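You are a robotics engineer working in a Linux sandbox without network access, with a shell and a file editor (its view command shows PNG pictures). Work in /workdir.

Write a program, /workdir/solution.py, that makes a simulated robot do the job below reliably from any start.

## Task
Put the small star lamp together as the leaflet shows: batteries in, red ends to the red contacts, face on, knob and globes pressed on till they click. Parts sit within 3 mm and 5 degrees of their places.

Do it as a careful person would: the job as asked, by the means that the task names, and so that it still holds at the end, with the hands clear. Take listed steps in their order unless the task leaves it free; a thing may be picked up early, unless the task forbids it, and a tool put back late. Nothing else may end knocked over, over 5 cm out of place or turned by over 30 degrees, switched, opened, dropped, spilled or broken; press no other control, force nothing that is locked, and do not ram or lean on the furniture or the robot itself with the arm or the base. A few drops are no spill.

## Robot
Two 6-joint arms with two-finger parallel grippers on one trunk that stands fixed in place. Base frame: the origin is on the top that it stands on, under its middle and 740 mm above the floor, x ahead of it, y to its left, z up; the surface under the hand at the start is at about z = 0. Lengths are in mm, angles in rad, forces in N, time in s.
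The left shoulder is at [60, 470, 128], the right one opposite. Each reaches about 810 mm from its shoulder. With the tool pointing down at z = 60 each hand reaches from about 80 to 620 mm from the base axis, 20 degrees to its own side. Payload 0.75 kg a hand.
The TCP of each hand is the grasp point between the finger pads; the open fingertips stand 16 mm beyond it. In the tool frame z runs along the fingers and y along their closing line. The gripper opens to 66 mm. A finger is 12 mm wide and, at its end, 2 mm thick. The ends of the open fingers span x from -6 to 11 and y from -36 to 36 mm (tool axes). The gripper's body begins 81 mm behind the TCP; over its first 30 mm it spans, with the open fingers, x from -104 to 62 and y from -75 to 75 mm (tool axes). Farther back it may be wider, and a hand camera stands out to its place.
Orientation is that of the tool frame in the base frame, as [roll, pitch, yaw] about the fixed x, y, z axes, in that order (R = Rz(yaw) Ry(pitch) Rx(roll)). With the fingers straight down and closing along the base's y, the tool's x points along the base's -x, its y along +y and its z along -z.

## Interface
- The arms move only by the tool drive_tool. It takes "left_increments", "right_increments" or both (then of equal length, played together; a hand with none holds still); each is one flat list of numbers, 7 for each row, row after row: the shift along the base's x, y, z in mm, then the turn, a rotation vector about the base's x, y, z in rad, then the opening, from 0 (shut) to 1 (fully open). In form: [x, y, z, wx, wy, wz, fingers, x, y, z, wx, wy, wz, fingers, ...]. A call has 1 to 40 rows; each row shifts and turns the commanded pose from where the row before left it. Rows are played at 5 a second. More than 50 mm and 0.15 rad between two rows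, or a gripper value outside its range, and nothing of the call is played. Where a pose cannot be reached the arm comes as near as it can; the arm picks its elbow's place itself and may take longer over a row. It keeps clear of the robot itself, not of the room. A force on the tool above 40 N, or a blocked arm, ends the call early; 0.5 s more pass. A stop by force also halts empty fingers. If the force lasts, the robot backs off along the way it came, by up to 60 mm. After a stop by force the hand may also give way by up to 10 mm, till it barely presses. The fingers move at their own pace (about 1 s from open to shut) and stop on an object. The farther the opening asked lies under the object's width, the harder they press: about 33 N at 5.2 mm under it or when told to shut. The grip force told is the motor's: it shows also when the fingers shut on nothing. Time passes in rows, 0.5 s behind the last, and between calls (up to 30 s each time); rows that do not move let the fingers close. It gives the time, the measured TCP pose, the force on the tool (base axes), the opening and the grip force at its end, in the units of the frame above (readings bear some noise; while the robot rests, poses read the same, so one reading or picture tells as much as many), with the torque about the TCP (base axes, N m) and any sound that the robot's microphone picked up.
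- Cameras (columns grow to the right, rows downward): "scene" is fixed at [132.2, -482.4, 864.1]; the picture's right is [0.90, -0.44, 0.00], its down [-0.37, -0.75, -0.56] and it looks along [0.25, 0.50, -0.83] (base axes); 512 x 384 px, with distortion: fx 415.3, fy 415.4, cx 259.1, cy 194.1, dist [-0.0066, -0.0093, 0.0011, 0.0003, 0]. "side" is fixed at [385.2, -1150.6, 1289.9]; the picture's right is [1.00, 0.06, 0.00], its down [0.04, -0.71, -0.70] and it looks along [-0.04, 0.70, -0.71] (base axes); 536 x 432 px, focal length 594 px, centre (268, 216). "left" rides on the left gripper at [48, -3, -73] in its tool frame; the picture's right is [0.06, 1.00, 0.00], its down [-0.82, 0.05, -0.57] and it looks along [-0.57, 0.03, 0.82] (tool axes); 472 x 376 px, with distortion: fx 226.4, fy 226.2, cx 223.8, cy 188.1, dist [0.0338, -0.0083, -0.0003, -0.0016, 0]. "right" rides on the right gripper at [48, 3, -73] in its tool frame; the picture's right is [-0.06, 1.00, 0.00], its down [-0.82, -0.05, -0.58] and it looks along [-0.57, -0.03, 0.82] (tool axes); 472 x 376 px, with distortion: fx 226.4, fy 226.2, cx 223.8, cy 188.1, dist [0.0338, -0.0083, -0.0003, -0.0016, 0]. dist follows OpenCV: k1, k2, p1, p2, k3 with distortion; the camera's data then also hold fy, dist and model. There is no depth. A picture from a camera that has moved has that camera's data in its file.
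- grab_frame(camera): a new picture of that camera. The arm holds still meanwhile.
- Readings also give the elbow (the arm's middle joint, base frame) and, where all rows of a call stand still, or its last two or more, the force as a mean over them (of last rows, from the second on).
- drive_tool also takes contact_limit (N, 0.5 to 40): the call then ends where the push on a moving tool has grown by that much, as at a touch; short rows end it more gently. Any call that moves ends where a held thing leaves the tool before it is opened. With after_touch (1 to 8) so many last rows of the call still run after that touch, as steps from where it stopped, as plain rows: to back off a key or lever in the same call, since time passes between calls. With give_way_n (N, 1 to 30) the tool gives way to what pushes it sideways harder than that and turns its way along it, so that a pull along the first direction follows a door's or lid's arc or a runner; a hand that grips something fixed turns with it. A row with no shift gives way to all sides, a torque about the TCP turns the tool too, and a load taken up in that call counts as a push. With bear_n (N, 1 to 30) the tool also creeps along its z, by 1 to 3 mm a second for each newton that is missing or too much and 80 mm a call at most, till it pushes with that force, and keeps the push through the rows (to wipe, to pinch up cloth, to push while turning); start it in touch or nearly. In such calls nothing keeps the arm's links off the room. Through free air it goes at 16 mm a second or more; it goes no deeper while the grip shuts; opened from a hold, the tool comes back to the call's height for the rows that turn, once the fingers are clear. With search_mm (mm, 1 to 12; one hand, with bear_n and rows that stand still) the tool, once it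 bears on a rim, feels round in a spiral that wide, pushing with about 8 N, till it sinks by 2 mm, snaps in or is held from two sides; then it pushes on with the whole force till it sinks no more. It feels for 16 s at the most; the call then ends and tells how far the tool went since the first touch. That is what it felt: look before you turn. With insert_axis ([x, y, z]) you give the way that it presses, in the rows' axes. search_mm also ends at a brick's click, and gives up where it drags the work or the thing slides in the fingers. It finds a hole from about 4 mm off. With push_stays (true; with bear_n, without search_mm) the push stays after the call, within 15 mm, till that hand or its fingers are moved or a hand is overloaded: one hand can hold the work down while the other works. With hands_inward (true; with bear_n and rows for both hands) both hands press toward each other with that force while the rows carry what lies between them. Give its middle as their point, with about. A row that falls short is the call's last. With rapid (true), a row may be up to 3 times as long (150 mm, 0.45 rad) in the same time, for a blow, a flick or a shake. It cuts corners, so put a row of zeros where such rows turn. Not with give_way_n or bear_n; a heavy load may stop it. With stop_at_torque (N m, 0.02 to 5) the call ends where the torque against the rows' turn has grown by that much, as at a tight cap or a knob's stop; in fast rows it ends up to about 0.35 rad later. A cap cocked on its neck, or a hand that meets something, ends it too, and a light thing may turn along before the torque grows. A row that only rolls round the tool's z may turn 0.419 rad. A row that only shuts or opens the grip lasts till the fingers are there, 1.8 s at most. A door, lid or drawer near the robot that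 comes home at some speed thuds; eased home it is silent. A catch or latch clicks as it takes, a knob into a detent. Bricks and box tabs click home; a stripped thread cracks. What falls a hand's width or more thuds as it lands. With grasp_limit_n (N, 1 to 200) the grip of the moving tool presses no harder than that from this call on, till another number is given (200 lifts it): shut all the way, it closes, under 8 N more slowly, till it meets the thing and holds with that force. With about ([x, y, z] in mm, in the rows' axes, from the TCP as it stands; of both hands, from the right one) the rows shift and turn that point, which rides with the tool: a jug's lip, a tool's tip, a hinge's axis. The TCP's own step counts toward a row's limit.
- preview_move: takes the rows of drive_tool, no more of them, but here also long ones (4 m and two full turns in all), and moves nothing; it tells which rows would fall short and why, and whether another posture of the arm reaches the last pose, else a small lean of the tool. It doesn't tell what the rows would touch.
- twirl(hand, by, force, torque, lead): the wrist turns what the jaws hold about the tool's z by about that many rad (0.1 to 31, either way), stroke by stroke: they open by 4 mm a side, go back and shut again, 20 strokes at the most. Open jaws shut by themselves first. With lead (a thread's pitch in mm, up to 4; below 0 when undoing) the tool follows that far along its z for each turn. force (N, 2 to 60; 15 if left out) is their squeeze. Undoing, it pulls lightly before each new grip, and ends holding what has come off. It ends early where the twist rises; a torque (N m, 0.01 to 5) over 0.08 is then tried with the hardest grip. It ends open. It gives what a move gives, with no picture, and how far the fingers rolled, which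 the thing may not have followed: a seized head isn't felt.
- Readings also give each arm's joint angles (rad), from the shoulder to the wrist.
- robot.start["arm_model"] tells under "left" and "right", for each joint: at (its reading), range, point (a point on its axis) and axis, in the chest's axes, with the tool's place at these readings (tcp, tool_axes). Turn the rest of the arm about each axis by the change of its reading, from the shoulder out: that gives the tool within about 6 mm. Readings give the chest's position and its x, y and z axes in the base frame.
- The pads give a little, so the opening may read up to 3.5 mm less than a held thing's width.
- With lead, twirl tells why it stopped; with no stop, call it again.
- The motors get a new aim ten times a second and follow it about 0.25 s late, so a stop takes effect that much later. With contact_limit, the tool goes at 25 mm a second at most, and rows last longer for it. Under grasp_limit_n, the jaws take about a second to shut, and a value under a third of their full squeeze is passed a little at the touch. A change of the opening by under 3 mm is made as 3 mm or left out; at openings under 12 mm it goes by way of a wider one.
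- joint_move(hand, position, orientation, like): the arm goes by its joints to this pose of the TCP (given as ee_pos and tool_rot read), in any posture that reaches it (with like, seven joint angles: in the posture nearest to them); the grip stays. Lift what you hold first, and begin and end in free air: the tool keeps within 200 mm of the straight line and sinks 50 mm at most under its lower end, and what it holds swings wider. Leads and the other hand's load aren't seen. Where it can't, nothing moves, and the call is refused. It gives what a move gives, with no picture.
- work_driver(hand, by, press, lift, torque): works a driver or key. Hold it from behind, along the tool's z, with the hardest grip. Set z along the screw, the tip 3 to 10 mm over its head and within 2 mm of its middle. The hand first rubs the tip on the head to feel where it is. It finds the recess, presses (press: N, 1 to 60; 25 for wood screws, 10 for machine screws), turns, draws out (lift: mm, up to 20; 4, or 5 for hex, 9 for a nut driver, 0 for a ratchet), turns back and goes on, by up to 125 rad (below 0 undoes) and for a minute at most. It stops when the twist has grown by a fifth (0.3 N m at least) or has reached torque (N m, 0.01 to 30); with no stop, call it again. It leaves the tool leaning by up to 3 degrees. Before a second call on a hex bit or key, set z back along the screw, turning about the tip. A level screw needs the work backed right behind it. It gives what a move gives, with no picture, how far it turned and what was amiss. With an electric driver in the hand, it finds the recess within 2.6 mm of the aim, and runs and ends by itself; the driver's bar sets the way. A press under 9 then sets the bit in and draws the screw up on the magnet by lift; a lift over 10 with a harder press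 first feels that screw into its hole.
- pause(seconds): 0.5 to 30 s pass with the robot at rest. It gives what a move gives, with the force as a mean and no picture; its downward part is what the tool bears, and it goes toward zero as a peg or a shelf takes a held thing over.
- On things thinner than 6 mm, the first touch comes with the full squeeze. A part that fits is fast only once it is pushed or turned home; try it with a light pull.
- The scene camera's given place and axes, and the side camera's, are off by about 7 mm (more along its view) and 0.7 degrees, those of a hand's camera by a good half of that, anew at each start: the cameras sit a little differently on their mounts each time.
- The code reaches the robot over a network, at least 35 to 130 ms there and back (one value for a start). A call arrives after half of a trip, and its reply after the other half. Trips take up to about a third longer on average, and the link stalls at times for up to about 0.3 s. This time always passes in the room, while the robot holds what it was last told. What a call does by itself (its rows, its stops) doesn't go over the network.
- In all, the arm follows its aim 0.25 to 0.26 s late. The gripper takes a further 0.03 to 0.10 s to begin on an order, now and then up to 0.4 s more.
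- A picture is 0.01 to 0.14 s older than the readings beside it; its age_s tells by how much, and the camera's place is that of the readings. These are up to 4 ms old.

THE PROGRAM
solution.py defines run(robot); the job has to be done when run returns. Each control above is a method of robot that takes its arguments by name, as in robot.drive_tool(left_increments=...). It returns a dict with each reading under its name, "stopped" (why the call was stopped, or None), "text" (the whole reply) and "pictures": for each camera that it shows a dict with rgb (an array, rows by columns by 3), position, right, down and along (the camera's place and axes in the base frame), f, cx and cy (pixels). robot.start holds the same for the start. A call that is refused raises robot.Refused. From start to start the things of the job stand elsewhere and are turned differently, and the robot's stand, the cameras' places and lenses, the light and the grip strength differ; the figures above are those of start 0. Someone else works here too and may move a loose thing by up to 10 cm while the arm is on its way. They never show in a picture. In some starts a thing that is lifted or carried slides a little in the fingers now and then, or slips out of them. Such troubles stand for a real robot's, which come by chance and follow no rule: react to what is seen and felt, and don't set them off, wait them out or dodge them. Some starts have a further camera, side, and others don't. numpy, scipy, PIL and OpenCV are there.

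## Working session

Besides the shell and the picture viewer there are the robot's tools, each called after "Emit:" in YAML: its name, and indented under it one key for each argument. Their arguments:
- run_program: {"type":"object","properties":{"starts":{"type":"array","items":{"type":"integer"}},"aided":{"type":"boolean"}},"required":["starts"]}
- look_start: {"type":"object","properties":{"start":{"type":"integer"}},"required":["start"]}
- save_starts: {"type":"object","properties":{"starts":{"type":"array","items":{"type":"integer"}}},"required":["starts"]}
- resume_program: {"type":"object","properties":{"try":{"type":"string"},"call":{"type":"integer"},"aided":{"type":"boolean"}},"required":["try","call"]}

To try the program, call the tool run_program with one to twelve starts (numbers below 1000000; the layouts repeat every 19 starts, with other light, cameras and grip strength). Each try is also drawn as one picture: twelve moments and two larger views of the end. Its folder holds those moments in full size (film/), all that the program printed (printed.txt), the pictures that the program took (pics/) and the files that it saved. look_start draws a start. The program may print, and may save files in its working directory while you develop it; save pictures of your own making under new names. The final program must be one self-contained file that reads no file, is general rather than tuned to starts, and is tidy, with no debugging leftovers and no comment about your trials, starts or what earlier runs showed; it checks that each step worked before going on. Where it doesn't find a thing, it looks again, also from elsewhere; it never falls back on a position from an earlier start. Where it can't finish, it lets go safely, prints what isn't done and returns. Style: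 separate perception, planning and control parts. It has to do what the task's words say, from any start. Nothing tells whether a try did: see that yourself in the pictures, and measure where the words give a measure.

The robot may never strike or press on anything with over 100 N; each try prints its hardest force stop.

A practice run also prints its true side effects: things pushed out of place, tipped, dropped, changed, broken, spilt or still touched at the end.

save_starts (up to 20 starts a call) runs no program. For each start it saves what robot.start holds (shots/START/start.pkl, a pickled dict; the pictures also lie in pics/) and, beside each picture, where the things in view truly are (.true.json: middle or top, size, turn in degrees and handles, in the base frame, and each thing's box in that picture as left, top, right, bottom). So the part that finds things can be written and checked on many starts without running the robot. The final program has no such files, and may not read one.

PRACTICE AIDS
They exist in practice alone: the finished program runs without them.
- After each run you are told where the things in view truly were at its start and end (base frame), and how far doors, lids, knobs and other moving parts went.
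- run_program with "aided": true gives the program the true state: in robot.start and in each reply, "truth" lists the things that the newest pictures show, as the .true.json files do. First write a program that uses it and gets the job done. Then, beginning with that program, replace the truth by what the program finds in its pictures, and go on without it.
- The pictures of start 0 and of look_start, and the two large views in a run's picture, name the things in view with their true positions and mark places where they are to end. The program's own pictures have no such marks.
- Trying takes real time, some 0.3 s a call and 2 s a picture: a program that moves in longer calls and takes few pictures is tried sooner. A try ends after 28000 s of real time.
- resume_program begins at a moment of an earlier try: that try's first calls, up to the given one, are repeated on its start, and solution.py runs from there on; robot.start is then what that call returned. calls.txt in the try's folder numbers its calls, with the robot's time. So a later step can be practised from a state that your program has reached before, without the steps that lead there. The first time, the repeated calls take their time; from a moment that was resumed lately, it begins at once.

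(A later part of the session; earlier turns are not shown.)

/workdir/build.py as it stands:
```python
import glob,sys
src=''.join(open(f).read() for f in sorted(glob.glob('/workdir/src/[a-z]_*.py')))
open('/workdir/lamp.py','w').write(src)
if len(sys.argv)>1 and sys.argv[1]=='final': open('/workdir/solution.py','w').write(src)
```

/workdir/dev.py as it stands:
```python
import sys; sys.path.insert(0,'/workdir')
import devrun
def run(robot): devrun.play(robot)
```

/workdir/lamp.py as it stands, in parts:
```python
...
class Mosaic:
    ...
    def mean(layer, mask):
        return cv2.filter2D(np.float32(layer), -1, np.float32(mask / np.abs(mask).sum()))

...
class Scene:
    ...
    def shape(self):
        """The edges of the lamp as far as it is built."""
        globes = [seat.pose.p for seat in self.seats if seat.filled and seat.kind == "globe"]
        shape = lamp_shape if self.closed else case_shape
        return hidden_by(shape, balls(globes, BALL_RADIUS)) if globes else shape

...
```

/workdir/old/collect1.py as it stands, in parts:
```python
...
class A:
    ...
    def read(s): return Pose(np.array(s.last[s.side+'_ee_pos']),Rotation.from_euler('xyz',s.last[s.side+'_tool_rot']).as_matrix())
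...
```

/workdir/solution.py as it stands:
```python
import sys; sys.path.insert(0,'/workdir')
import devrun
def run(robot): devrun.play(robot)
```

View /workdir/v/a.png

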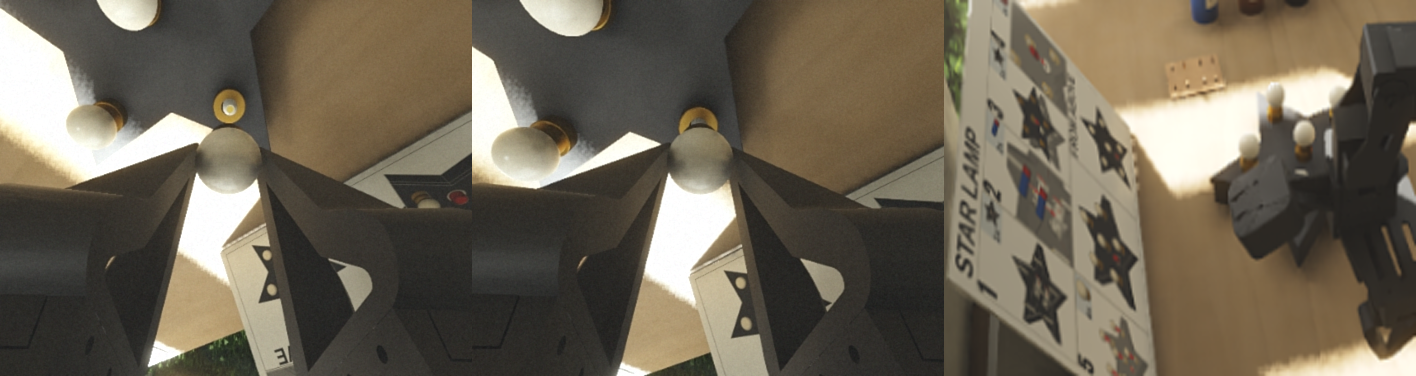

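```bash
cd /workdir && python3 build.py final && cp solution.py final_035.py && wc -l solution.py && python3 -c "import ast;ast.parse(open('solution.py').read())" && grep -n "open(\|pickle\|truth\|import " solution.py; grep -n "print(" solution.py
```

```text
2275 solution.py
5:import copy
6:import itertools
7:from dataclasses import dataclass, replace
9:import cv2
10:import numpy as np
11:from scipy import ndimage
12:from scipy.optimize import least_squares
13:from scipy.spatial.transform import Rotation
2241:                print(setback)
2252:                print(setback)
2271:        print("not done: " + ", ".join(missing) if missing else "the lamp is together")
```

Emit:
run_program:
  starts: [200,201,202,203,204,205,206]

```text
start 200: the program ran to its end; ended at 1301 s after 814 calls; force stops 0; side effects: none; picture: runs/035_start200/film.png
truly, at the start (base frame, mm): star face plate middle [291.0, 266.0, 10.0], turned -1.0 degrees; battery middle [218.0, -302.0, 7.0], turned 77.0 degrees; battery middle [465.0, -175.0, 7.0], turned -102.0 degrees; lamp globe middle [96.0, -180.0, 13.0], turned -135.0 degrees; lamp globe middle [62.0, -236.0, 13.0], turned -116.0 degrees; lamp globe middle [249.0, -208.0, 13.0], turned 93.0 degrees; lamp globe middle [344.0, -222.0, 13.0], turned 62.0 degrees; lamp globe middle [176.0, -184.0, 13.0], turned -85.0 degrees; lamp globe middle [494.0, -334.0, 13.0], turned 137.0 degrees; dimmer knob middle [554.0, -219.0, 7.0], turned 107.0 degrees; star lamp case middle [315.0, -30.0, 29.0], turned -90.0 degrees; cinnamon tin middle [308.0, -385.0, 43.0], turned -124.0 degrees; poppy seeds tin middle [388.0, -385.0, 43.0], turned -107.0 degrees; cloves tin middle [228.0, -385.0, 43.0], turned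 -56.0 degrees; battery card middle [426.0, -255.0, 6.0], turned -90.0 degrees; mace tin middle [308.0, -465.0, 43.0], turned -90.0 degrees
truly, at the end (base frame, mm): star face plate middle [315.0, -34.0, 40.0], turned -91.0 degrees; battery middle [281.0, -34.0, 17.0], turned -91.0 degrees; battery middle [323.0, -34.0, 17.0], turned -89.0 degrees; lamp globe middle [241.0, 11.0, 68.0], turned 105.0 degrees; lamp globe middle [325.0, -107.0, 68.0], turned -32.0 degrees; lamp globe middle [240.0, -78.0, 68.0], turned -86.0 degrees; lamp globe middle [302.0, -34.0, 68.0], turned 90.0 degrees; lamp globe middle [378.0, -35.0, 68.0], turned 74.0 degrees; lamp globe middle [326.0, 38.0, 68.0], turned -30.0 degrees; dimmer knob middle [259.0, -34.0, 45.0], turned -122.0 degrees; mace tin middle [308.0, -465.0, 43.0], turned -90.0 degrees; cinnamon tin middle [308.0, -385.0, 43.0], turned -124.0 degrees; thyme tin middle [388.0, -465.0, 43.0], turned -73.0 degrees; poppy seeds tin middle [388.0, -385.0, 43.0], turned -107.0 degrees; salt mill head middle [323.0, 455.0, 20.0], turned 90.0 degrees; pepper mill barrel middle [358.0, 540.0, 46.0], turned 90.0 degrees
a battery doesn't lie as it did
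a face wouldn't go on
the lamp is together

start 201: the program ran to its end; ended at 997 s after 628 calls; force stops 0; side effects: none; picture: runs/035_start201/film.png
truly, at the start (base frame, mm): star face plate middle [341.0, 259.0, 10.0], turned 84.0 degrees; battery middle [99.0, -253.0, 7.0], turned 83.0 degrees; battery middle [332.0, -320.0, 7.0], turned -1.0 degrees; lamp globe middle [257.0, -307.0, 13.0], turned -92.0 degrees; lamp globe middle [287.0, -195.0, 13.0], turned 16.0 degrees; lamp globe middle [413.0, -182.0, 13.0], turned -89.0 degrees; lamp globe middle [537.0, -284.0, 13.0], turned -44.0 degrees; lamp globe middle [468.0, -183.0, 13.0], turned 62.0 degrees; lamp globe middle [318.0, -260.0, 13.0], turned -139.0 degrees; dimmer knob middle [144.0, -192.0, 7.0], turned -75.0 degrees; star lamp case middle [315.0, -30.0, 29.0], turned -90.0 degrees; poppy seeds tin middle [388.0, -385.0, 43.0], turned -107.0 degrees; cinnamon tin middle [308.0, -385.0, 43.0], turned -124.0 degrees; cloves tin middle [228.0, -385.0, 43.0], turned -56.0 degrees; battery card middle [426.0, -255.0, 6.0], turned -90.0 degrees; thyme tin middle [388.0, -465.0, 43.0], turned -73.0 degrees
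truly, at the end (base frame, mm): star face plate middle [315.0, -34.0, 40.0], turned -91.0 degrees; battery middle [323.0, -34.0, 17.0], turned -90.0 degrees; battery middle [282.0, -34.0, 17.0], turned -91.0 degrees; lamp globe middle [379.0, -35.0, 68.0], turned 32.0 degrees; lamp globe middle [325.0, -107.0, 68.0], turned 73.0 degrees; lamp globe middle [242.0, 11.0, 68.0], turned 113.0 degrees; lamp globe middle [241.0, -78.0, 68.0], turned 88.0 degrees; lamp globe middle [327.0, 38.0, 68.0], turned 164.0 degrees; lamp globe middle [303.0, -34.0, 68.0], turned 93.0 degrees; dimmer knob middle [260.0, -34.0, 45.0], turned -90.0 degrees; mace tin middle [308.0, -465.0, 43.0], turned -90.0 degrees; cinnamon tin middle [308.0, -385.0, 43.0], turned -124.0 degrees; thyme tin middle [388.0, -465.0, 43.0], turned -73.0 degrees; poppy seeds tin middle [388.0, -385.0, 43.0], turned -107.0 degrees; pepper mill barrel middle [358.0, 540.0, 46.0], turned 90.0 degrees; salt mill head middle [323.0, 455.0, 20.0], turned 90.0 degrees
the lamp is together

start 202: the program ran to its end; ended at 1057 s after 656 calls; force stops 0; side effects: none; picture: runs/035_start202/film.png
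truly, at the start (base frame, mm): star face plate middle [234.0, 239.0, 10.0], turned -71.0 degrees; battery middle [561.0, -269.0, 7.0], turned 148.0 degrees; battery middle [113.0, -230.0, 7.0], turned 127.0 degrees; lamp globe middle [85.0, -337.0, 13.0], turned -180.0 degrees; lamp globe middle [184.0, -271.0, 13.0], turned 44.0 degrees; lamp globe middle [316.0, -320.0, 13.0], turned -173.0 degrees; lamp globe middle [247.0, -278.0, 13.0], turned 115.0 degrees; lamp globe middle [200.0, -193.0, 13.0], turned -95.0 degrees; lamp globe middle [461.0, -336.0, 13.0], turned -55.0 degrees; dimmer knob middle [346.0, -216.0, 7.0], turned 106.0 degrees; mace tin middle [308.0, -465.0, 43.0], turned -90.0 degrees; pepper mill barrel middle [358.0, 540.0, 46.0], turned 90.0 degrees; cinnamon tin middle [308.0, -385.0, 43.0], turned -124.0 degrees; thyme tin middle [388.0, -465.0, 43.0], turned -73.0 degrees; poppy seeds tin middle [388.0, -385.0, 43.0], turned -107.0 degrees; paprika tin middle [228.0, -465.0, 43.0], turned -107.0 degrees
truly, at the end (base frame, mm): star face plate middle [315.0, -36.0, 40.0], turned -89.0 degrees; battery middle [323.0, -37.0, 17.0], turned -89.0 degrees; battery middle [281.0, -37.0, 17.0], turned -88.0 degrees; lamp globe middle [302.0, -37.0, 68.0], turned 152.0 degrees; lamp globe middle [324.0, 35.0, 68.0], turned -10.0 degrees; lamp globe middle [240.0, 7.0, 68.0], turned 137.0 degrees; lamp globe middle [378.0, -36.0, 68.0], turned -41.0 degrees; lamp globe middle [326.0, -109.0, 68.0], turned -76.0 degrees; lamp globe middle [241.0, -83.0, 68.0], turned -59.0 degrees; dimmer knob middle [259.0, -38.0, 45.0], turned 137.0 degrees; cinnamon tin middle [308.0, -385.0, 43.0], turned -124.0 degrees; mace tin middle [308.0, -465.0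, 43.0], turned -90.0 degrees; poppy seeds tin middle [388.0, -385.0, 43.0], turned -107.0 degrees; thyme tin middle [388.0, -465.0, 43.0], turned -73.0 degrees; salt mill head middle [323.0, 455.0, 20.0], turned 90.0 degrees; pepper mill barrel middle [358.0, 540.0, 46.0], turned 90.0 degrees
a battery doesn't lie as it did
the lamp is together

start 203: the program ran to its end; ended at 999 s after 658 calls; force stops 0; side effects: none; picture: runs/035_start203/film.png
truly, at the start (base frame, mm): star face plate middle [211.0, 254.0, 10.0], turned 176.0 degrees; battery middle [603.0, -248.0, 7.0], turned -162.0 degrees; battery middle [528.0, -247.0, 7.0], turned 33.0 degrees; lamp globe middle [190.0, -199.0, 13.0], turned 16.0 degrees; lamp globe middle [42.0, -209.0, 13.0], turned 26.0 degrees; lamp globe middle [322.0, -215.0, 13.0], turned 160.0 degrees; lamp globe middle [248.0, -221.0, 13.0], turned 72.0 degrees; lamp globe middle [299.0, -298.0, 13.0], turned 107.0 degrees; lamp globe middle [127.0, -264.0, 13.0], turned 10.0 degrees; dimmer knob middle [141.0, -220.0, 7.0], turned -171.0 degrees; star lamp case middle [315.0, -30.0, 29.0], turned -90.0 degrees; cinnamon tin middle [308.0, -385.0, 43.0], turned -124.0 degrees; cloves tin middle [228.0, -385.0, 43.0], turned -56.0 degrees; poppy seeds tin middle [388.0, -385.0, 43.0], turned -107.0 degrees; mace tin middle [308.0, -465.0, 43.0], turned -90.0 degrees; paprika tin middle [228.0, -465.0, 43.0], turned -107.0 degrees
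truly, at the end (base frame, mm): star face plate middle [314.0, -35.0, 40.0], turned -91.0 degrees; battery middle [323.0, -36.0, 17.0], turned -90.0 degrees; battery middle [281.0, -35.0, 17.0], turned -91.0 degrees; lamp globe middle [378.0, -36.0, 68.0], turned 59.0 degrees; lamp globe middle [241.0, 10.0, 68.0], turned 118.0 degrees; lamp globe middle [240.0, -80.0, 68.0], turned 105.0 degrees; lamp globe middle [302.0, -36.0, 68.0], turned 110.0 degrees; lamp globe middle [325.0, -108.0, 68.0], turned 120.0 degrees; lamp globe middle [326.0, 36.0, 68.0], turned -61.0 degrees; dimmer knob middle [259.0, -35.0, 45.0], turned 173.0 degrees; mace tin middle [308.0, -465.0, 43.0], turned -90.0 degrees; cinnamon tin middle [308.0, -385.0, 43.0], turned -124.0 degrees; thyme tin middle [388.0, -465.0, 43.0], turned -73.0 degrees; poppy seeds tin middle [388.0, -385.0, 43.0], turned -107.0 degrees; salt mill head middle [323.0, 455.0, 20.0], turned 90.0 degrees; pepper mill barrel middle [358.0, 540.0, 46.0], turned 90.0 degrees
a globe doesn't lie as it did
the lamp is together

start 204: the program ran to its end; ended at 967 s after 637 calls; force stops 0; side effects: none; picture: runs/035_start204/film.png
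truly, at the start (base frame, mm): star face plate middle [348.0, 253.0, 10.0], turned -54.0 degrees; battery middle [218.0, -296.0, 7.0], turned -126.0 degrees; battery middle [344.0, -195.0, 7.0], turned 103.0 degrees; lamp globe middle [58.0, -246.0, 13.0], turned -1.0 degrees; lamp globe middle [276.0, -314.0, 13.0], turned -155.0 degrees; lamp globe middle [223.0, -214.0, 13.0], turned 76.0 degrees; lamp globe middle [134.0, -316.0, 13.0], turned -34.0 degrees; lamp globe middle [129.0, -214.0, 13.0], turned 42.0 degrees; lamp globe middle [294.0, -197.0, 13.0], turned 176.0 degrees; dimmer knob middle [489.0, -330.0, 7.0], turned -136.0 degrees; cinnamon tin middle [308.0, -385.0, 43.0], turned -124.0 degrees; pepper mill barrel middle [358.0, 540.0, 46.0], turned 90.0 degrees; cloves tin middle [228.0, -385.0, 43.0], turned -56.0 degrees; mace tin middle [308.0, -465.0, 43.0], turned -90.0 degrees; salt mill head middle [323.0, 455.0, 20.0], turned 90.0 degrees; poppy seeds tin middle [388.0, -385.0, 43.0], turned -107.0 degrees
truly, at the end (base frame, mm): star face plate middle [313.0, -38.0, 40.0], turned -90.0 degrees; battery middle [279.0, -37.0, 17.0], turned -90.0 degrees; battery middle [321.0, -37.0, 17.0], turned -89.0 degrees; lamp globe middle [324.0, -109.0, 68.0], turned 61.0 degrees; lamp globe middle [238.0, 7.0, 68.0], turned 123.0 degrees; lamp globe middle [300.0, -37.0, 68.0], turned 111.0 degrees; lamp globe middle [239.0, -82.0, 68.0], turned 46.0 degrees; lamp globe middle [376.0, -37.0, 68.0], turned 45.0 degrees; lamp globe middle [323.0, 36.0, 68.0], turned -47.0 degrees; dimmer knob middle [257.0, -37.0, 45.0], turned -74.0 degrees; mace tin middle [308.0, -465.0, 43.0], turned -90.0 degrees; cinnamon tin middle [308.0, -385.0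, 43.0], turned -124.0 degrees; thyme tin middle [388.0, -465.0, 43.0], turned -73.0 degrees; poppy seeds tin middle [388.0, -385.0, 43.0], turned -107.0 degrees; salt mill head middle [323.0, 455.0, 20.0], turned 90.0 degrees; pepper mill barrel middle [358.0, 540.0, 46.0], turned 90.0 degrees
the lamp is together

start 205: the program ran to its end; ended at 1337 s after 784 calls; force stops 0; side effects: none; picture: runs/035_start205/film.png
truly, at the start (base frame, mm): star face plate middle [268.0, 314.0, 10.0], turned 0.0 degrees; battery middle [212.0, -148.0, 7.0], turned -177.0 degrees; battery middle [564.0, -258.0, 7.0], turned 170.0 degrees; lamp globe middle [309.0, -239.0, 13.0], turned -23.0 degrees; lamp globe middle [104.0, -204.0, 13.0], turned -17.0 degrees; lamp globe middle [293.0, -169.0, 17.0], turned 111.0 degrees; lamp globe middle [249.0, -245.0, 13.0], turned 15.0 degrees; lamp globe middle [517.0, -170.0, 13.0], turned 87.0 degrees; lamp globe middle [31.0, -207.0, 13.0], turned -14.0 degrees; dimmer knob middle [138.0, -131.0, 7.0], turned 155.0 degrees; star lamp case middle [315.0, 20.0, 29.0], turned -90.0 degrees; cinnamon tin middle [308.0, -335.0, 43.0], turned -124.0 degrees; mace tin middle [308.0, -415.0, 43.0], turned -90.0 degrees; cloves tin middle [228.0, -335.0, 43.0], turned -56.0 degrees; paprika tin middle [228.0, -415.0, 43.0], turned -107.0 degrees; poppy seeds tin middle [388.0, -335.0, 43.0], turned -107.0 degrees
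truly, at the end (base frame, mm): star face plate middle [316.0, 18.0, 40.0], turned -89.0 degrees; battery middle [324.0, 18.0, 17.0], turned -88.0 degrees; battery middle [282.0, 18.0, 17.0], turned -89.0 degrees; lamp globe middle [240.0, 62.0, 68.0], turned 90.0 degrees; lamp globe middle [242.0, -28.0, 68.0], turned 92.0 degrees; lamp globe middle [303.0, 18.0, 68.0], turned 53.0 degrees; lamp globe middle [379.0, 19.0, 68.0], turned 88.0 degrees; lamp globe middle [325.0, 91.0, 68.0], turned 104.0 degrees; lamp globe middle [327.0, -54.0, 68.0], turned -42.0 degrees; dimmer knob middle [260.0, 17.0, 45.0], turned 155.0 degrees; mace tin middle [308.0, -415.0, 43.0], turned -90.0 degrees; thyme tin middle [388.0, -415.0, 43.0], turned -73.0 degrees; cinnamon tin middle [308.0, -335.0, 43.0], turned -124.0 degrees; paprika tin middle [228.0, -415.0, 43.0], turned -107.0 degrees; poppy seeds tin middle [388.0, -335.0, 43.0], turned -107.0 degrees; salt mill head middle [323.0, 505.0, 20.0], turned 90.0 degrees
the left hand has no clear way
a globe doesn't lie as it did
the lamp is together

start 206: the program ran to its end; ended at 1104 s after 704 calls; force stops 0; side effects: none; picture: runs/035_start206/film.png
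truly, at the start (base frame, mm): star face plate middle [348.0, 402.0, 10.0], turned -54.0 degrees; battery middle [130.0, -62.0, 7.0], turned -110.0 degrees; battery middle [281.0, -153.0, 7.0], turned -64.0 degrees; lamp globe middle [333.0, -128.0, 13.0], turned 37.0 degrees; lamp globe middle [41.0, -149.0, 13.0], turned 79.0 degrees; lamp globe middle [549.0, -100.0, 13.0], turned 55.0 degrees; lamp globe middle [253.0, -68.0, 13.0], turned 138.0 degrees; lamp globe middle [126.0, -126.0, 13.0], turned 120.0 degrees; lamp globe middle [336.0, -49.0, 13.0], turned -39.0 degrees; dimmer knob middle [404.0, -34.0, 7.0], turned -146.0 degrees; star lamp case middle [315.0, 120.0, 29.0], turned -90.0 degrees; cinnamon tin middle [308.0, -235.0, 43.0], turned -124.0 degrees; poppy seeds tin middle [388.0, -235.0, 43.0], turned -107.0 degrees; battery card middle [426.0, -105.0, 6.0], turned -90.0 degrees; cloves tin middle [228.0, -235.0, 43.0], turned -56.0 degrees; mace tin middle [308.0, -315.0, 43.0], turned -90.0 degrees
truly, at the end (base frame, mm): star face plate middle [313.0, 119.0, 40.0], turned -89.0 degrees; battery middle [280.0, 120.0, 17.0], turned -90.0 degrees; battery middle [322.0, 120.0, 17.0], turned -90.0 degrees; lamp globe middle [301.0, 120.0, 68.0], turned -134.0 degrees; lamp globe middle [324.0, 192.0, 68.0], turned -178.0 degrees; lamp globe middle [325.0, 48.0, 68.0], turned 106.0 degrees; lamp globe middle [239.0, 164.0, 68.0], turned 137.0 degrees; lamp globe middle [377.0, 120.0, 68.0], turned 92.0 degrees; lamp globe middle [240.0, 75.0, 68.0], turned -135.0 degrees; dimmer knob middle [258.0, 119.0, 45.0], turned 64.0 degrees; short divider middle [395.0, -464.0, 27.0], turned -90.0 degrees; mace tin middle [308.0, -315.0, 43.0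], turned -90.0 degrees; short divider middle [433.0, -464.0, 27.0], turned -90.0 degrees; thyme tin middle [388.0, -315.0, 43.0], turned -73.0 degrees; paprika tin middle [228.0, -315.0, 43.0], turned -107.0 degrees; spice drawer box middle [268.0, -564.0, 29.0], turned -90.0 degrees
a globe doesn't lie as it did
the lamp is together
```

```bash
cd /workdir && cat pv.py; ls runs/035_start200/pics | grep png | tr '\n' ' ' | cut -c1-2200
```

```text
import sys,glob,cv2,numpy as np
run=sys.argv[1]; ims=[]
for n in sys.argv[2:]:
    f=glob.glob(f'/workdir/runs/{run}/pics/{int(n):03d}_*.png')[0]; a=cv2.imread(f); cv2.putText(a,n,(3,14),0,0.5,(0,255,0),1); ims.append(a)
while len(ims)%3: ims.append(ims[0]*0)
cv2.imwrite('/workdir/v/a.png',np.vstack([np.hstack(ims[i:i+3]) for i in range(0,len(ims),3)]))
000_left.png 000_right.png 000_scene.png 000_side.png 004_right.png 006_right.png 009_right.png 013_right.png 015_right.png 018_right.png 022_right.png 026_right.png 029_right.png 031_right.png 037_left.png 041_left.png 044_left.png 047_left.png 049_left.png 052_left.png 056_left.png 058_left.png 061_left.png 064_left.png 066_left.png 068_left.png 072_left.png 075_left.png 078_left.png 080_left.png 083_left.png 085_left.png 087_left.png 090_left.png 092_left.png 096_right.png 098_right.png 101_right.png 104_right.png 106_right.png 109_right.png 111_right.png 115_right.png 118_right.png 121_right.png 123_right.png 126_right.png 132_right.png 134_right.png 136_right.png 141_right.png 145_right.png 156_left.png 158_left.png 161_left.png 166_left.png 171_left.png 173_left.png 184_left.png 198_left.png 202_left.png 205_left.png 207_left.png 209_left.png 211_left.png 215_left.png 217_left.png 219_left.png 221_left.png 223_left.png 225_left.png 229_right.png 231_right.png 233_right.png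 235_right.png 237_right.png 239_right.png 242_right.png 244_right.png 246_right.png 249_right.png 252_right.png 256_right.png 262_right.png 264_right.png 266_right.png 268_right.png 272_right.png 275_right.png 277_right.png 280_right.png 284_right.png 286_right.png 294_right.png 312_left.png 315_left.png 317_left.png 319_left.png 323_left.png 328_left.png 330_left.png 337_left.png 344_left.png 352_left.png 354_left.png 356_left.png 361_left.png 363_left.png 365_left.png 367_left.png 374_left.png 379_left.png 381_left.png 396_left.png 402_right.png 404_right.png 406_right.png 415_right.png 418_right.png 427_right.png 429_right.png 431_right.png 439_right.png 446_right.png 448_right.png 462_right.png 464_right.png 466_right.png 471_right.png 474_right.png 485_right.png 487_right.png 489_right.png 492_right.png 496_right.png 498_right.png 514_right.png 516_right.png 518_right.png 521_right.png 525_right.png 535_right.png 537_right.png 539_right.png 544_right.png 548_right.png 550_right.png 570_right.png 572_right.png 574_right.png 579_right.png 583_right.png 595_right.png 597_right.png 600_right.png 604_right.png 608_right.png 610_right.png 629_right.png 631_right.png 633_right.png 644_righ
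```

```bash
cd /workdir && python3 pv.py 035_start200 312 319 323 328 330 337 344 374 381; sed -n 322,346p runs/035_start200/calls.txt | tr '\n' ';'
```

```text
322 629.2 s grab_frame;323 630.8 s drive_tool;324 630.9 s grab_frame;325 632.3 s drive_tool;326 633.7 s drive_tool;327 635.2 s drive_tool;328 636.6 s drive_tool;329 638.0 s drive_tool;330 639.6 s drive_tool;331 639.8 s grab_frame;332 641.3 s drive_tool;333 643.4 s drive_tool;334 646.2 s drive_tool;335 647.4 s drive_tool;336 647.5 s grab_frame;337 649.0 s drive_tool;338 649.2 s grab_frame;339 650.7 s drive_tool;340 652.1 s drive_tool;341 653.5 s drive_tool;342 654.9 s drive_tool;343 656.4 s drive_tool;344 657.8 s drive_tool;345 659.2 s drive_tool;346 660.6 s drive_tool;
```

View /workdir/v/a.png

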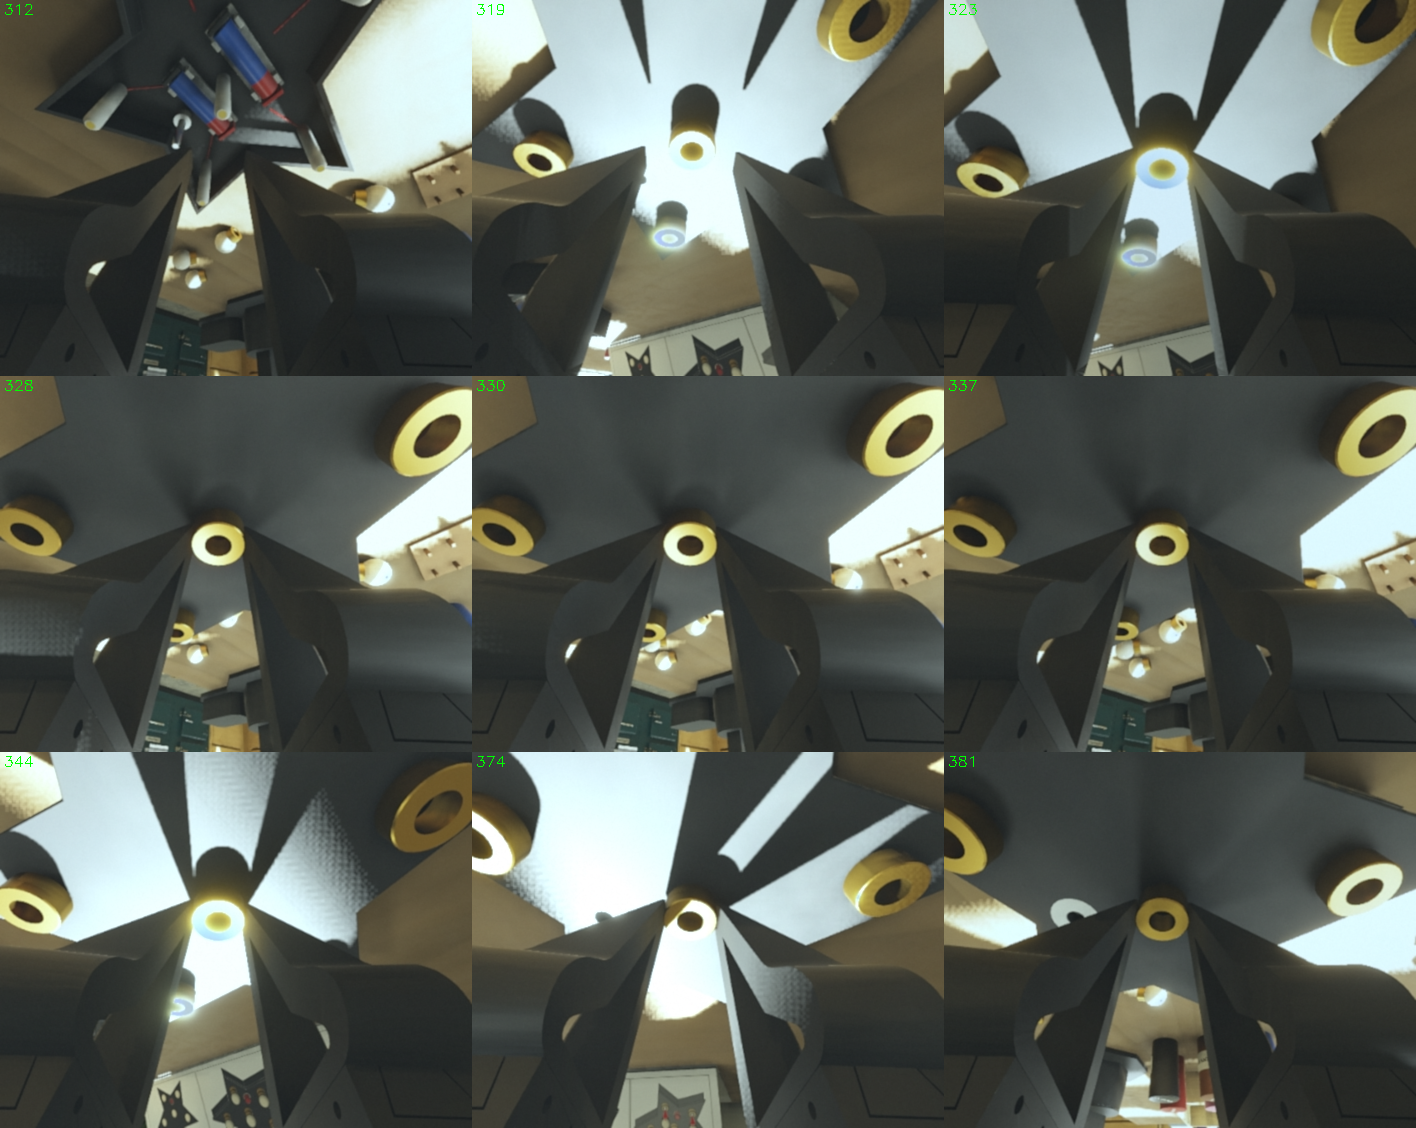

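Emit:
run_program:
  starts: [207,208,209,210,211,212,213]

```text
start 207: the program ran to its end; ended at 1177 s after 734 calls; force stops 0; side effects: none; picture: runs/036_start207/film.png
truly, at the start (base frame, mm): star face plate middle [319.0, 353.0, 10.0], turned -60.0 degrees; battery middle [514.0, -144.0, 7.0], turned -107.0 degrees; battery middle [571.0, -136.0, 7.0], turned -177.0 degrees; lamp globe middle [328.0, -208.0, 13.0], turned 65.0 degrees; lamp globe middle [279.0, -134.0, 13.0], turned 160.0 degrees; lamp globe middle [74.0, -100.0, 13.0], turned 74.0 degrees; lamp globe middle [80.0, -194.0, 13.0], turned 132.0 degrees; lamp globe middle [158.0, -217.0, 13.0], turned -177.0 degrees; lamp globe middle [341.0, -104.0, 13.0], turned -133.0 degrees; dimmer knob middle [513.0, -265.0, 7.0], turned 8.0 degrees; star lamp case middle [315.0, 70.0, 29.0], turned -90.0 degrees; cinnamon tin middle [308.0, -285.0, 43.0], turned -124.0 degrees; cloves tin middle [228.0, -285.0, 43.0], turned -56.0 degrees; poppy seeds tin middle [388.0, -285.0, 43.0], turned -107.0 degrees; battery card middle [426.0, -155.0, 6.0], turned -90.0 degrees; mace tin middle [308.0, -365.0, 43.0], turned -90.0 degrees
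truly, at the end (base frame, mm): star face plate middle [316.0, 66.0, 40.0], turned -90.0 degrees; lamp globe middle [378.0, 67.0, 68.0], turned -134.0 degrees; lamp globe middle [326.0, 139.0, 68.0], turned -118.0 degrees; lamp globe middle [326.0, -6.0, 68.0], turned 90.0 degrees; lamp globe middle [302.0, 67.0, 68.0], turned -163.0 degrees; lamp globe middle [241.0, 22.0, 68.0], turned 47.0 degrees; lamp globe middle [241.0, 111.0, 68.0], turned -16.0 degrees; dimmer knob middle [259.0, 67.0, 45.0], turned 83.0 degrees; mace tin middle [308.0, -365.0, 43.0], turned -90.0 degrees; thyme tin middle [388.0, -365.0, 43.0], turned -73.0 degrees; paprika tin middle [228.0, -365.0, 43.0], turned -107.0 degrees; short divider middle [395.0, -514.0, 27.0], turned -90.0 degrees; cinnamon tin middle [308.0, -285.0, 43.0], turned -124.0 degrees; salt mill head middle [323.0, 555.0, 20.0], turned 90.0 degrees; short divider middle [433.0, -514.0, 27.0], turned -90.0 degrees; poppy seeds tin middle [388.0, -285.0, 43.0], turned -107.0 degrees
no battery was found that can be taken
a face doesn't lie as it did
the lamp is together

start 208: the program ran to its end; ended at 1135 s after 720 calls; force stops 0; side effects: none; picture: runs/036_start208/film.png
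truly, at the start (base frame, mm): star face plate middle [324.0, 253.0, 10.0], turned -56.0 degrees; battery middle [503.0, -264.0, 7.0], turned 101.0 degrees; battery middle [536.0, -254.0, 7.0], turned 50.0 degrees; lamp globe middle [117.0, -168.0, 13.0], turned 12.0 degrees; lamp globe middle [114.0, -296.0, 13.0], turned 119.0 degrees; lamp globe middle [433.0, -190.0, 13.0], turned -167.0 degrees; lamp globe middle [305.0, -206.0, 13.0], turned 33.0 degrees; lamp globe middle [238.0, -231.0, 13.0], turned 94.0 degrees; lamp globe middle [314.0, -305.0, 17.0], turned 79.0 degrees; dimmer knob middle [176.0, -194.0, 7.0], turned -102.0 degrees; cinnamon tin middle [308.0, -385.0, 43.0], turned -124.0 degrees; star lamp case middle [315.0, -30.0, 29.0], turned -90.0 degrees; poppy seeds tin middle [388.0, -385.0, 43.0], turned -107.0 degrees; cloves tin middle [228.0, -385.0, 43.0], turned -56.0 degrees; mace tin middle [308.0, -465.0, 43.0], turned -90.0 degrees; thyme tin middle [388.0, -465.0, 43.0], turned -73.0 degrees
truly, at the end (base frame, mm): star face plate middle [313.0, -35.0, 40.0], turned -90.0 degrees; battery middle [279.0, -35.0, 17.0], turned -90.0 degrees; battery middle [321.0, -35.0, 17.0], turned -90.0 degrees; lamp globe middle [324.0, -107.0, 68.0], turned 106.0 degrees; lamp globe middle [239.0, 10.0, 68.0], turned 91.0 degrees; lamp globe middle [376.0, -35.0, 68.0], turned 0.0 degrees; lamp globe middle [324.0, 38.0, 68.0], turned 48.0 degrees; lamp globe middle [239.0, -79.0, 68.0], turned -130.0 degrees; lamp globe middle [300.0, -35.0, 68.0], turned 49.0 degrees; dimmer knob middle [257.0, -35.0, 45.0], turned -120.0 degrees; mace tin middle [308.0, -465.0, 43.0], turned -90.0 degrees; cinnamon tin middle [308.0, -385.0, 43.0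], turned -124.0 degrees; thyme tin middle [388.0, -465.0, 43.0], turned -73.0 degrees; poppy seeds tin middle [388.0, -385.0, 43.0], turned -107.0 degrees; paprika tin middle [228.0, -465.0, 43.0], turned -107.0 degrees; salt mill head middle [323.0, 455.0, 20.0], turned 90.0 degrees
the right arm was stopped: stopped in row 3 (right hand): the held thing left the tool; the commanded pose is now the measured one
a knob doesn't lie as it did
a globe wouldn't go on
the lamp is together

start 209: the program ran to its end; ended at 1126 s after 711 calls; force stops 0; side effects: none; picture: runs/036_start209/film.png
truly, at the start (base frame, mm): star face plate middle [348.0, 253.0, 10.0], turned -54.0 degrees; battery middle [199.0, -268.0, 7.0], turned -57.0 degrees; battery middle [467.0, -183.0, 7.0], turned -55.0 degrees; lamp globe middle [282.0, -191.0, 13.0], turned 32.0 degrees; lamp globe middle [340.0, -265.0, 13.0], turned 9.0 degrees; lamp globe middle [119.0, -220.0, 13.0], turned -68.0 degrees; lamp globe middle [566.0, -246.0, 13.0], turned 72.0 degrees; lamp globe middle [255.0, -293.0, 13.0], turned 26.0 degrees; lamp globe middle [364.0, -188.0, 13.0], turned -162.0 degrees; dimmer knob middle [515.0, -256.0, 7.0], turned -99.0 degrees; star lamp case middle [315.0, -30.0, 29.0], turned -90.0 degrees; cinnamon tin middle [308.0, -385.0, 43.0], turned -124.0 degrees; cloves tin middle [228.0, -385.0, 43.0], turned -56.0 degrees; poppy seeds tin middle [388.0, -385.0, 43.0], turned -107.0 degrees; leaflet middle [631.0, 20.0, 133.0], turned -90.0 degrees; mace tin middle [308.0, -465.0, 43.0], turned -90.0 degrees
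truly, at the end (base frame, mm): star face plate middle [311.0, -37.0, 40.0], turned -90.0 degrees; battery middle [320.0, -36.0, 17.0], turned -90.0 degrees; battery middle [278.0, -36.0, 17.0], turned -92.0 degrees; lamp globe middle [299.0, -36.0, 68.0], turned 110.0 degrees; lamp globe middle [238.0, 9.0, 68.0], turned -104.0 degrees; lamp globe middle [237.0, -81.0, 68.0], turned 44.0 degrees; lamp globe middle [322.0, -109.0, 68.0], turned 30.0 degrees; lamp globe middle [375.0, -37.0, 68.0], turned 77.0 degrees; lamp globe middle [323.0, 36.0, 68.0], turned 60.0 degrees; dimmer knob middle [256.0, -36.0, 45.0], turned 80.0 degrees; mace tin middle [308.0, -465.0, 43.0], turned -90.0 degrees; cinnamon tin middle [308.0, -385.0, 43.0], turned -124.0 degrees; thyme tin middle [388.0, -465.0, 43.0], turned -73.0 degrees; poppy seeds tin middle [388.0, -385.0, 43.0], turned -107.0 degrees; paprika tin middle [228.0, -465.0, 43.0], turned -107.0 degrees; salt mill head middle [323.0, 455.0, 20.0], turned 90.0 degrees
the lamp is together

start 210: the program ran to its end; ended at 1061 s after 687 calls; force stops 0; side effects: none; picture: runs/036_start210/film.png
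truly, at the start (base frame, mm): star face plate middle [318.0, 358.0, 10.0], turned 164.0 degrees; battery middle [576.0, -203.0, 7.0], turned -178.0 degrees; battery middle [359.0, -174.0, 7.0], turned -121.0 degrees; lamp globe middle [202.0, -109.0, 13.0], turned 17.0 degrees; lamp globe middle [301.0, -175.0, 13.0], turned -85.0 degrees; lamp globe middle [142.0, -120.0, 13.0], turned -149.0 degrees; lamp globe middle [132.0, -274.0, 13.0], turned -8.0 degrees; lamp globe middle [104.0, -216.0, 13.0], turned 167.0 degrees; lamp globe middle [566.0, -152.0, 13.0], turned -173.0 degrees; dimmer knob middle [326.0, -97.0, 7.0], turned 127.0 degrees; star lamp case middle [315.0, 70.0, 29.0], turned -90.0 degrees; cinnamon tin middle [308.0, -285.0, 43.0], turned -124.0 degrees; cloves tin middle [228.0, -285.0, 43.0], turned -56.0 degrees; poppy seeds tin middle [388.0, -285.0, 43.0], turned -107.0 degrees; mace tin middle [308.0, -365.0, 43.0], turned -90.0 degrees; paprika tin middle [228.0, -365.0, 43.0], turned -107.0 degrees
truly, at the end (base frame, mm): star face plate middle [318.0, 77.0, 40.0], turned -91.0 degrees; battery middle [284.0, 76.0, 17.0], turned -90.0 degrees; lamp globe middle [244.0, 121.0, 68.0], turned -13.0 degrees; lamp globe middle [243.0, 32.0, 68.0], turned -59.0 degrees; lamp globe middle [305.0, 76.0, 68.0], turned -135.0 degrees; lamp globe middle [381.0, 75.0, 68.0], turned -120.0 degrees; lamp globe middle [327.0, 3.0, 68.0], turned 90.0 degrees; lamp globe middle [329.0, 148.0, 68.0], turned -119.0 degrees; dimmer knob middle [262.0, 76.0, 45.0], turned 147.0 degrees; mace tin middle [308.0, -365.0, 43.0], turned -90.0 degrees; thyme tin middle [388.0, -365.0, 43.0], turned -73.0 degrees; paprika tin middle [228.0, -365.0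, 43.0], turned -107.0 degrees; short divider middle [395.0, -514.0, 27.0], turned -90.0 degrees; salt mill head middle [323.0, 555.0, 20.0], turned 90.0 degrees; cinnamon tin middle [308.0, -285.0, 43.0], turned -124.0 degrees; short divider middle [433.0, -514.0, 27.0], turned -90.0 degrees
the lamp is together

start 211: the program ran to its end; ended at 1046 s after 633 calls; force stops 0; side effects: none; picture: runs/036_start211/film.png
truly, at the start (base frame, mm): star face plate middle [348.0, 253.0, 10.0], turned -54.0 degrees; battery middle [555.0, -253.0, 7.0], turned -38.0 degrees; battery middle [306.0, -208.0, 7.0], turned -144.0 degrees; lamp globe middle [272.0, -309.0, 13.0], turned -47.0 degrees; lamp globe middle [148.0, -227.0, 13.0], turned -96.0 degrees; lamp globe middle [89.0, -174.0, 13.0], turned -97.0 degrees; lamp globe middle [202.0, -277.0, 13.0], turned -101.0 degrees; lamp globe middle [528.0, -363.0, 13.0], turned 135.0 degrees; lamp globe middle [326.0, -279.0, 17.0], turned 116.0 degrees; dimmer knob middle [491.0, -188.0, 7.0], turned -62.0 degrees; star lamp case middle [315.0, -30.0, 29.0], turned -90.0 degrees; cinnamon tin middle [308.0, -385.0, 43.0], turned -124.0 degrees; cloves tin middle [228.0, -385.0, 43.0], turned -56.0 degrees; mace tin middle [308.0, -465.0, 43.0], turned -90.0 degrees; paprika tin middle [228.0, -465.0, 43.0], turned -107.0 degrees; poppy seeds tin middle [388.0, -385.0, 43.0], turned -107.0 degrees
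truly, at the end (base frame, mm): star face plate middle [314.0, -34.0, 40.0], turned -89.0 degrees; battery middle [281.0, -35.0, 17.0], turned -89.0 degrees; battery middle [323.0, -34.0, 17.0], turned -88.0 degrees; lamp globe middle [241.0, -80.0, 68.0], turned 47.0 degrees; lamp globe middle [326.0, -106.0, 68.0], turned 62.0 degrees; lamp globe middle [240.0, 10.0, 68.0], turned 121.0 degrees; lamp globe middle [378.0, -33.0, 68.0], turned 47.0 degrees; lamp globe middle [324.0, 38.0, 68.0], turned -42.0 degrees; lamp globe middle [302.0, -34.0, 68.0], turned 103.0 degrees; dimmer knob middle [259.0, -35.0, 45.0], turned -1.0 degrees; mace tin middle [308.0, -465.0, 43.0], turned -90.0 degrees; cinnamon tin middle [308.0, -385.0, 43.0], turned -124.0 degrees; thyme tin middle [388.0, -465.0, 43.0], turned -73.0 degrees; poppy seeds tin middle [388.0, -385.0, 43.0], turned -107.0 degrees; paprika tin middle [228.0, -465.0, 43.0], turned -107.0 degrees; salt mill head middle [323.0, 455.0, 20.0], turned 90.0 degrees
the left arm was stopped: stopped in row 2 (left hand): the held thing left the tool; the commanded pose is now the measured one
the lamp is together

start 212: the program ran to its end; ended at 1074 s after 679 calls; force stops 0; side effects: none; picture: runs/036_start212/film.png
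truly, at the start (base frame, mm): star face plate middle [377.0, 347.0, 10.0], turned 92.0 degrees; battery middle [521.0, -112.0, 7.0], turned -48.0 degrees; battery middle [241.0, -149.0, 7.0], turned -33.0 degrees; lamp globe middle [95.0, -85.0, 13.0], turned 153.0 degrees; lamp globe middle [116.0, -155.0, 13.0], turned -123.0 degrees; lamp globe middle [315.0, -105.0, 13.0], turned 74.0 degrees; lamp globe middle [116.0, -241.0, 13.0], turned 162.0 degrees; lamp globe middle [312.0, -217.0, 13.0], turned 134.0 degrees; lamp globe middle [519.0, -187.0, 13.0], turned 24.0 degrees; dimmer knob middle [335.0, -152.0, 7.0], turned -5.0 degrees; poppy seeds tin middle [388.0, -285.0, 43.0], turned -107.0 degrees; thyme tin middle [388.0, -365.0, 43.0], turned -73.0 degrees; cinnamon tin middle [308.0, -285.0, 43.0], turned -124.0 degrees; mace tin middle [308.0, -365.0, 43.0], turned -90.0 degrees; star lamp case middle [315.0, 70.0, 29.0], turned -90.0 degrees; cloves tin middle [228.0, -285.0, 43.0], turned -56.0 degrees
truly, at the end (base frame, mm): star face plate middle [315.0, 69.0, 40.0], turned -90.0 degrees; battery middle [281.0, 69.0, 17.0], turned -89.0 degrees; lamp globe middle [326.0, 142.0, 68.0], turned 77.0 degrees; lamp globe middle [302.0, 69.0, 68.0], turned 61.0 degrees; lamp globe middle [241.0, 25.0, 68.0], turned 93.0 degrees; lamp globe middle [326.0, -3.0, 68.0], turned 74.0 degrees; lamp globe middle [241.0, 114.0, 68.0], turned 153.0 degrees; lamp globe middle [378.0, 69.0, 68.0], turned -135.0 degrees; dimmer knob middle [259.0, 69.0, 45.0], turned 9.0 degrees; mace tin middle [308.0, -365.0, 43.0], turned -90.0 degrees; thyme tin middle [388.0, -365.0, 43.0], turned -73.0 degrees; paprika tin middle [228.0, -365.0, 43.0], turned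 -107.0 degrees; short divider middle [395.0, -514.0, 27.0], turned -90.0 degrees; short divider middle [433.0, -514.0, 27.0], turned -90.0 degrees; cinnamon tin middle [308.0, -285.0, 43.0], turned -124.0 degrees; salt mill head middle [323.0, 555.0, 20.0], turned 90.0 degrees
a globe doesn't lie as it did
the lamp is together

start 213: the program ran to its end; ended at 1253 s after 776 calls; force stops 0; side effects: none; picture: runs/036_start213/film.png
truly, at the start (base frame, mm): star face plate middle [303.0, 268.0, 10.0], turned -177.0 degrees; battery middle [254.0, -263.0, 7.0], turned 175.0 degrees; battery middle [274.0, -213.0, 7.0], turned 8.0 degrees; lamp globe middle [130.0, -188.0, 13.0], turned -94.0 degrees; lamp globe middle [196.0, -259.0, 13.0], turned 175.0 degrees; lamp globe middle [319.0, -311.0, 13.0], turned -67.0 degrees; lamp globe middle [469.0, -184.0, 13.0], turned -20.0 degrees; lamp globe middle [100.0, -263.0, 13.0], turned -134.0 degrees; lamp globe middle [344.0, -226.0, 13.0], turned -180.0 degrees; dimmer knob middle [548.0, -248.0, 7.0], turned -72.0 degrees; star lamp case middle [315.0, -30.0, 29.0], turned -90.0 degrees; cinnamon tin middle [308.0, -385.0, 43.0], turned -124.0 degrees; poppy seeds tin middle [388.0, -385.0, 43.0], turned -107.0 degrees; cloves tin middle [228.0, -385.0, 43.0], turned -56.0 degrees; battery card middle [426.0, -255.0, 6.0], turned -90.0 degrees; leaflet middle [619.0, 2.0, 133.0], turned -86.0 degrees
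truly, at the end (base frame, mm): star face plate middle [314.0, -42.0, 40.0], turned -90.0 degrees; battery middle [280.0, -41.0, 17.0], turned -89.0 degrees; battery middle [322.0, -41.0, 17.0], turned -89.0 degrees; lamp globe middle [301.0, -41.0, 68.0], turned 86.0 degrees; lamp globe middle [325.0, -113.0, 68.0], turned 63.0 degrees; lamp globe middle [377.0, -41.0, 68.0], turned -105.0 degrees; lamp globe middle [239.0, 3.0, 68.0], turned -49.0 degrees; lamp globe middle [239.0, -86.0, 68.0], turned 103.0 degrees; lamp globe middle [324.0, 31.0, 68.0], turned -103.0 degrees; dimmer knob middle [258.0, -41.0, 45.0], turned 78.0 degrees; mace tin middle [308.0, -465.0, 43.0], turned -90.0 degrees; cinnamon tin middle [308.0, -385.0, 43.0], turned -124.0 degrees; thyme tin middle [388.0, -465.0, 43.0], turned -73.0 degrees; poppy seeds tin middle [388.0, -385.0, 43.0], turned -107.0 degrees; salt mill head middle [323.0, 455.0, 20.0], turned 90.0 degrees; paprika tin middle [228.0, -465.0, 43.0], turned -107.0 degrees
a globe wouldn't go on
the lamp is together
```

```bash
cd /workdir && cat > x6.py <<'E'
import sys,glob,json,cv2,numpy as np,os
ims=[]
for run in sys.argv[1:]:
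    best=None
    for f in sorted(glob.glob(f'runs/{run}/pics/*_*.png'),key=lambda f:int(os.path.basename(f).split('_')[0])):
        a=cv2.imread(f).astype(int)
        if a.shape[1]!=472: continue
        blue=(a[...,0]>a[...,2]*1.5+10)&(a[...,0]>a[...,1]*1.25)
        n,lab,st,c=cv2.connectedComponentsWithStats(np.uint8(blue))
        big=[k for k in range(1,n) if 250<st[k,4]<6000]
        dark=(np.abs(a[:170,120:350,0]-a[:170,120:350,2])<14).mean()
        if len(big)>=2 and dark>0.35: best=f
    a=cv2.imread(best); a=cv2.resize(a[0:210,90:370],None,fx=1.7,fy=1.7,interpolation=cv2.INTER_CUBIC)
    a=np.uint8(255*(a/255.)**0.7); cv2.putText(a,run[-3:]+' '+os.path.basename(best),(3,14),0,0.5,(0,255,0),1); ims.append(a)
while len(ims)%3: ims.append(ims[0]*0)
cv2.imwrite('v/a.png',np.vstack([np.hstack(ims[i:i+3]) for i in range(0,len(ims),3)]))
E
python3 x6.py 036_start207 036_start210 036_start212
```

```text
(no output)
```

View /workdir/v/a.png

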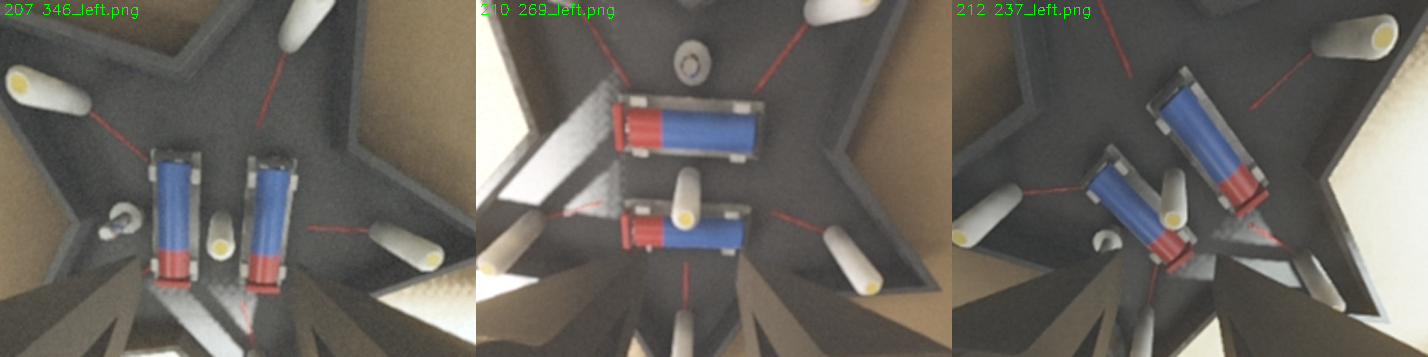

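```bash
cd /workdir && cp dev.py solution.py && cmp lamp.py final_035.py
```

```text
(no output)
```

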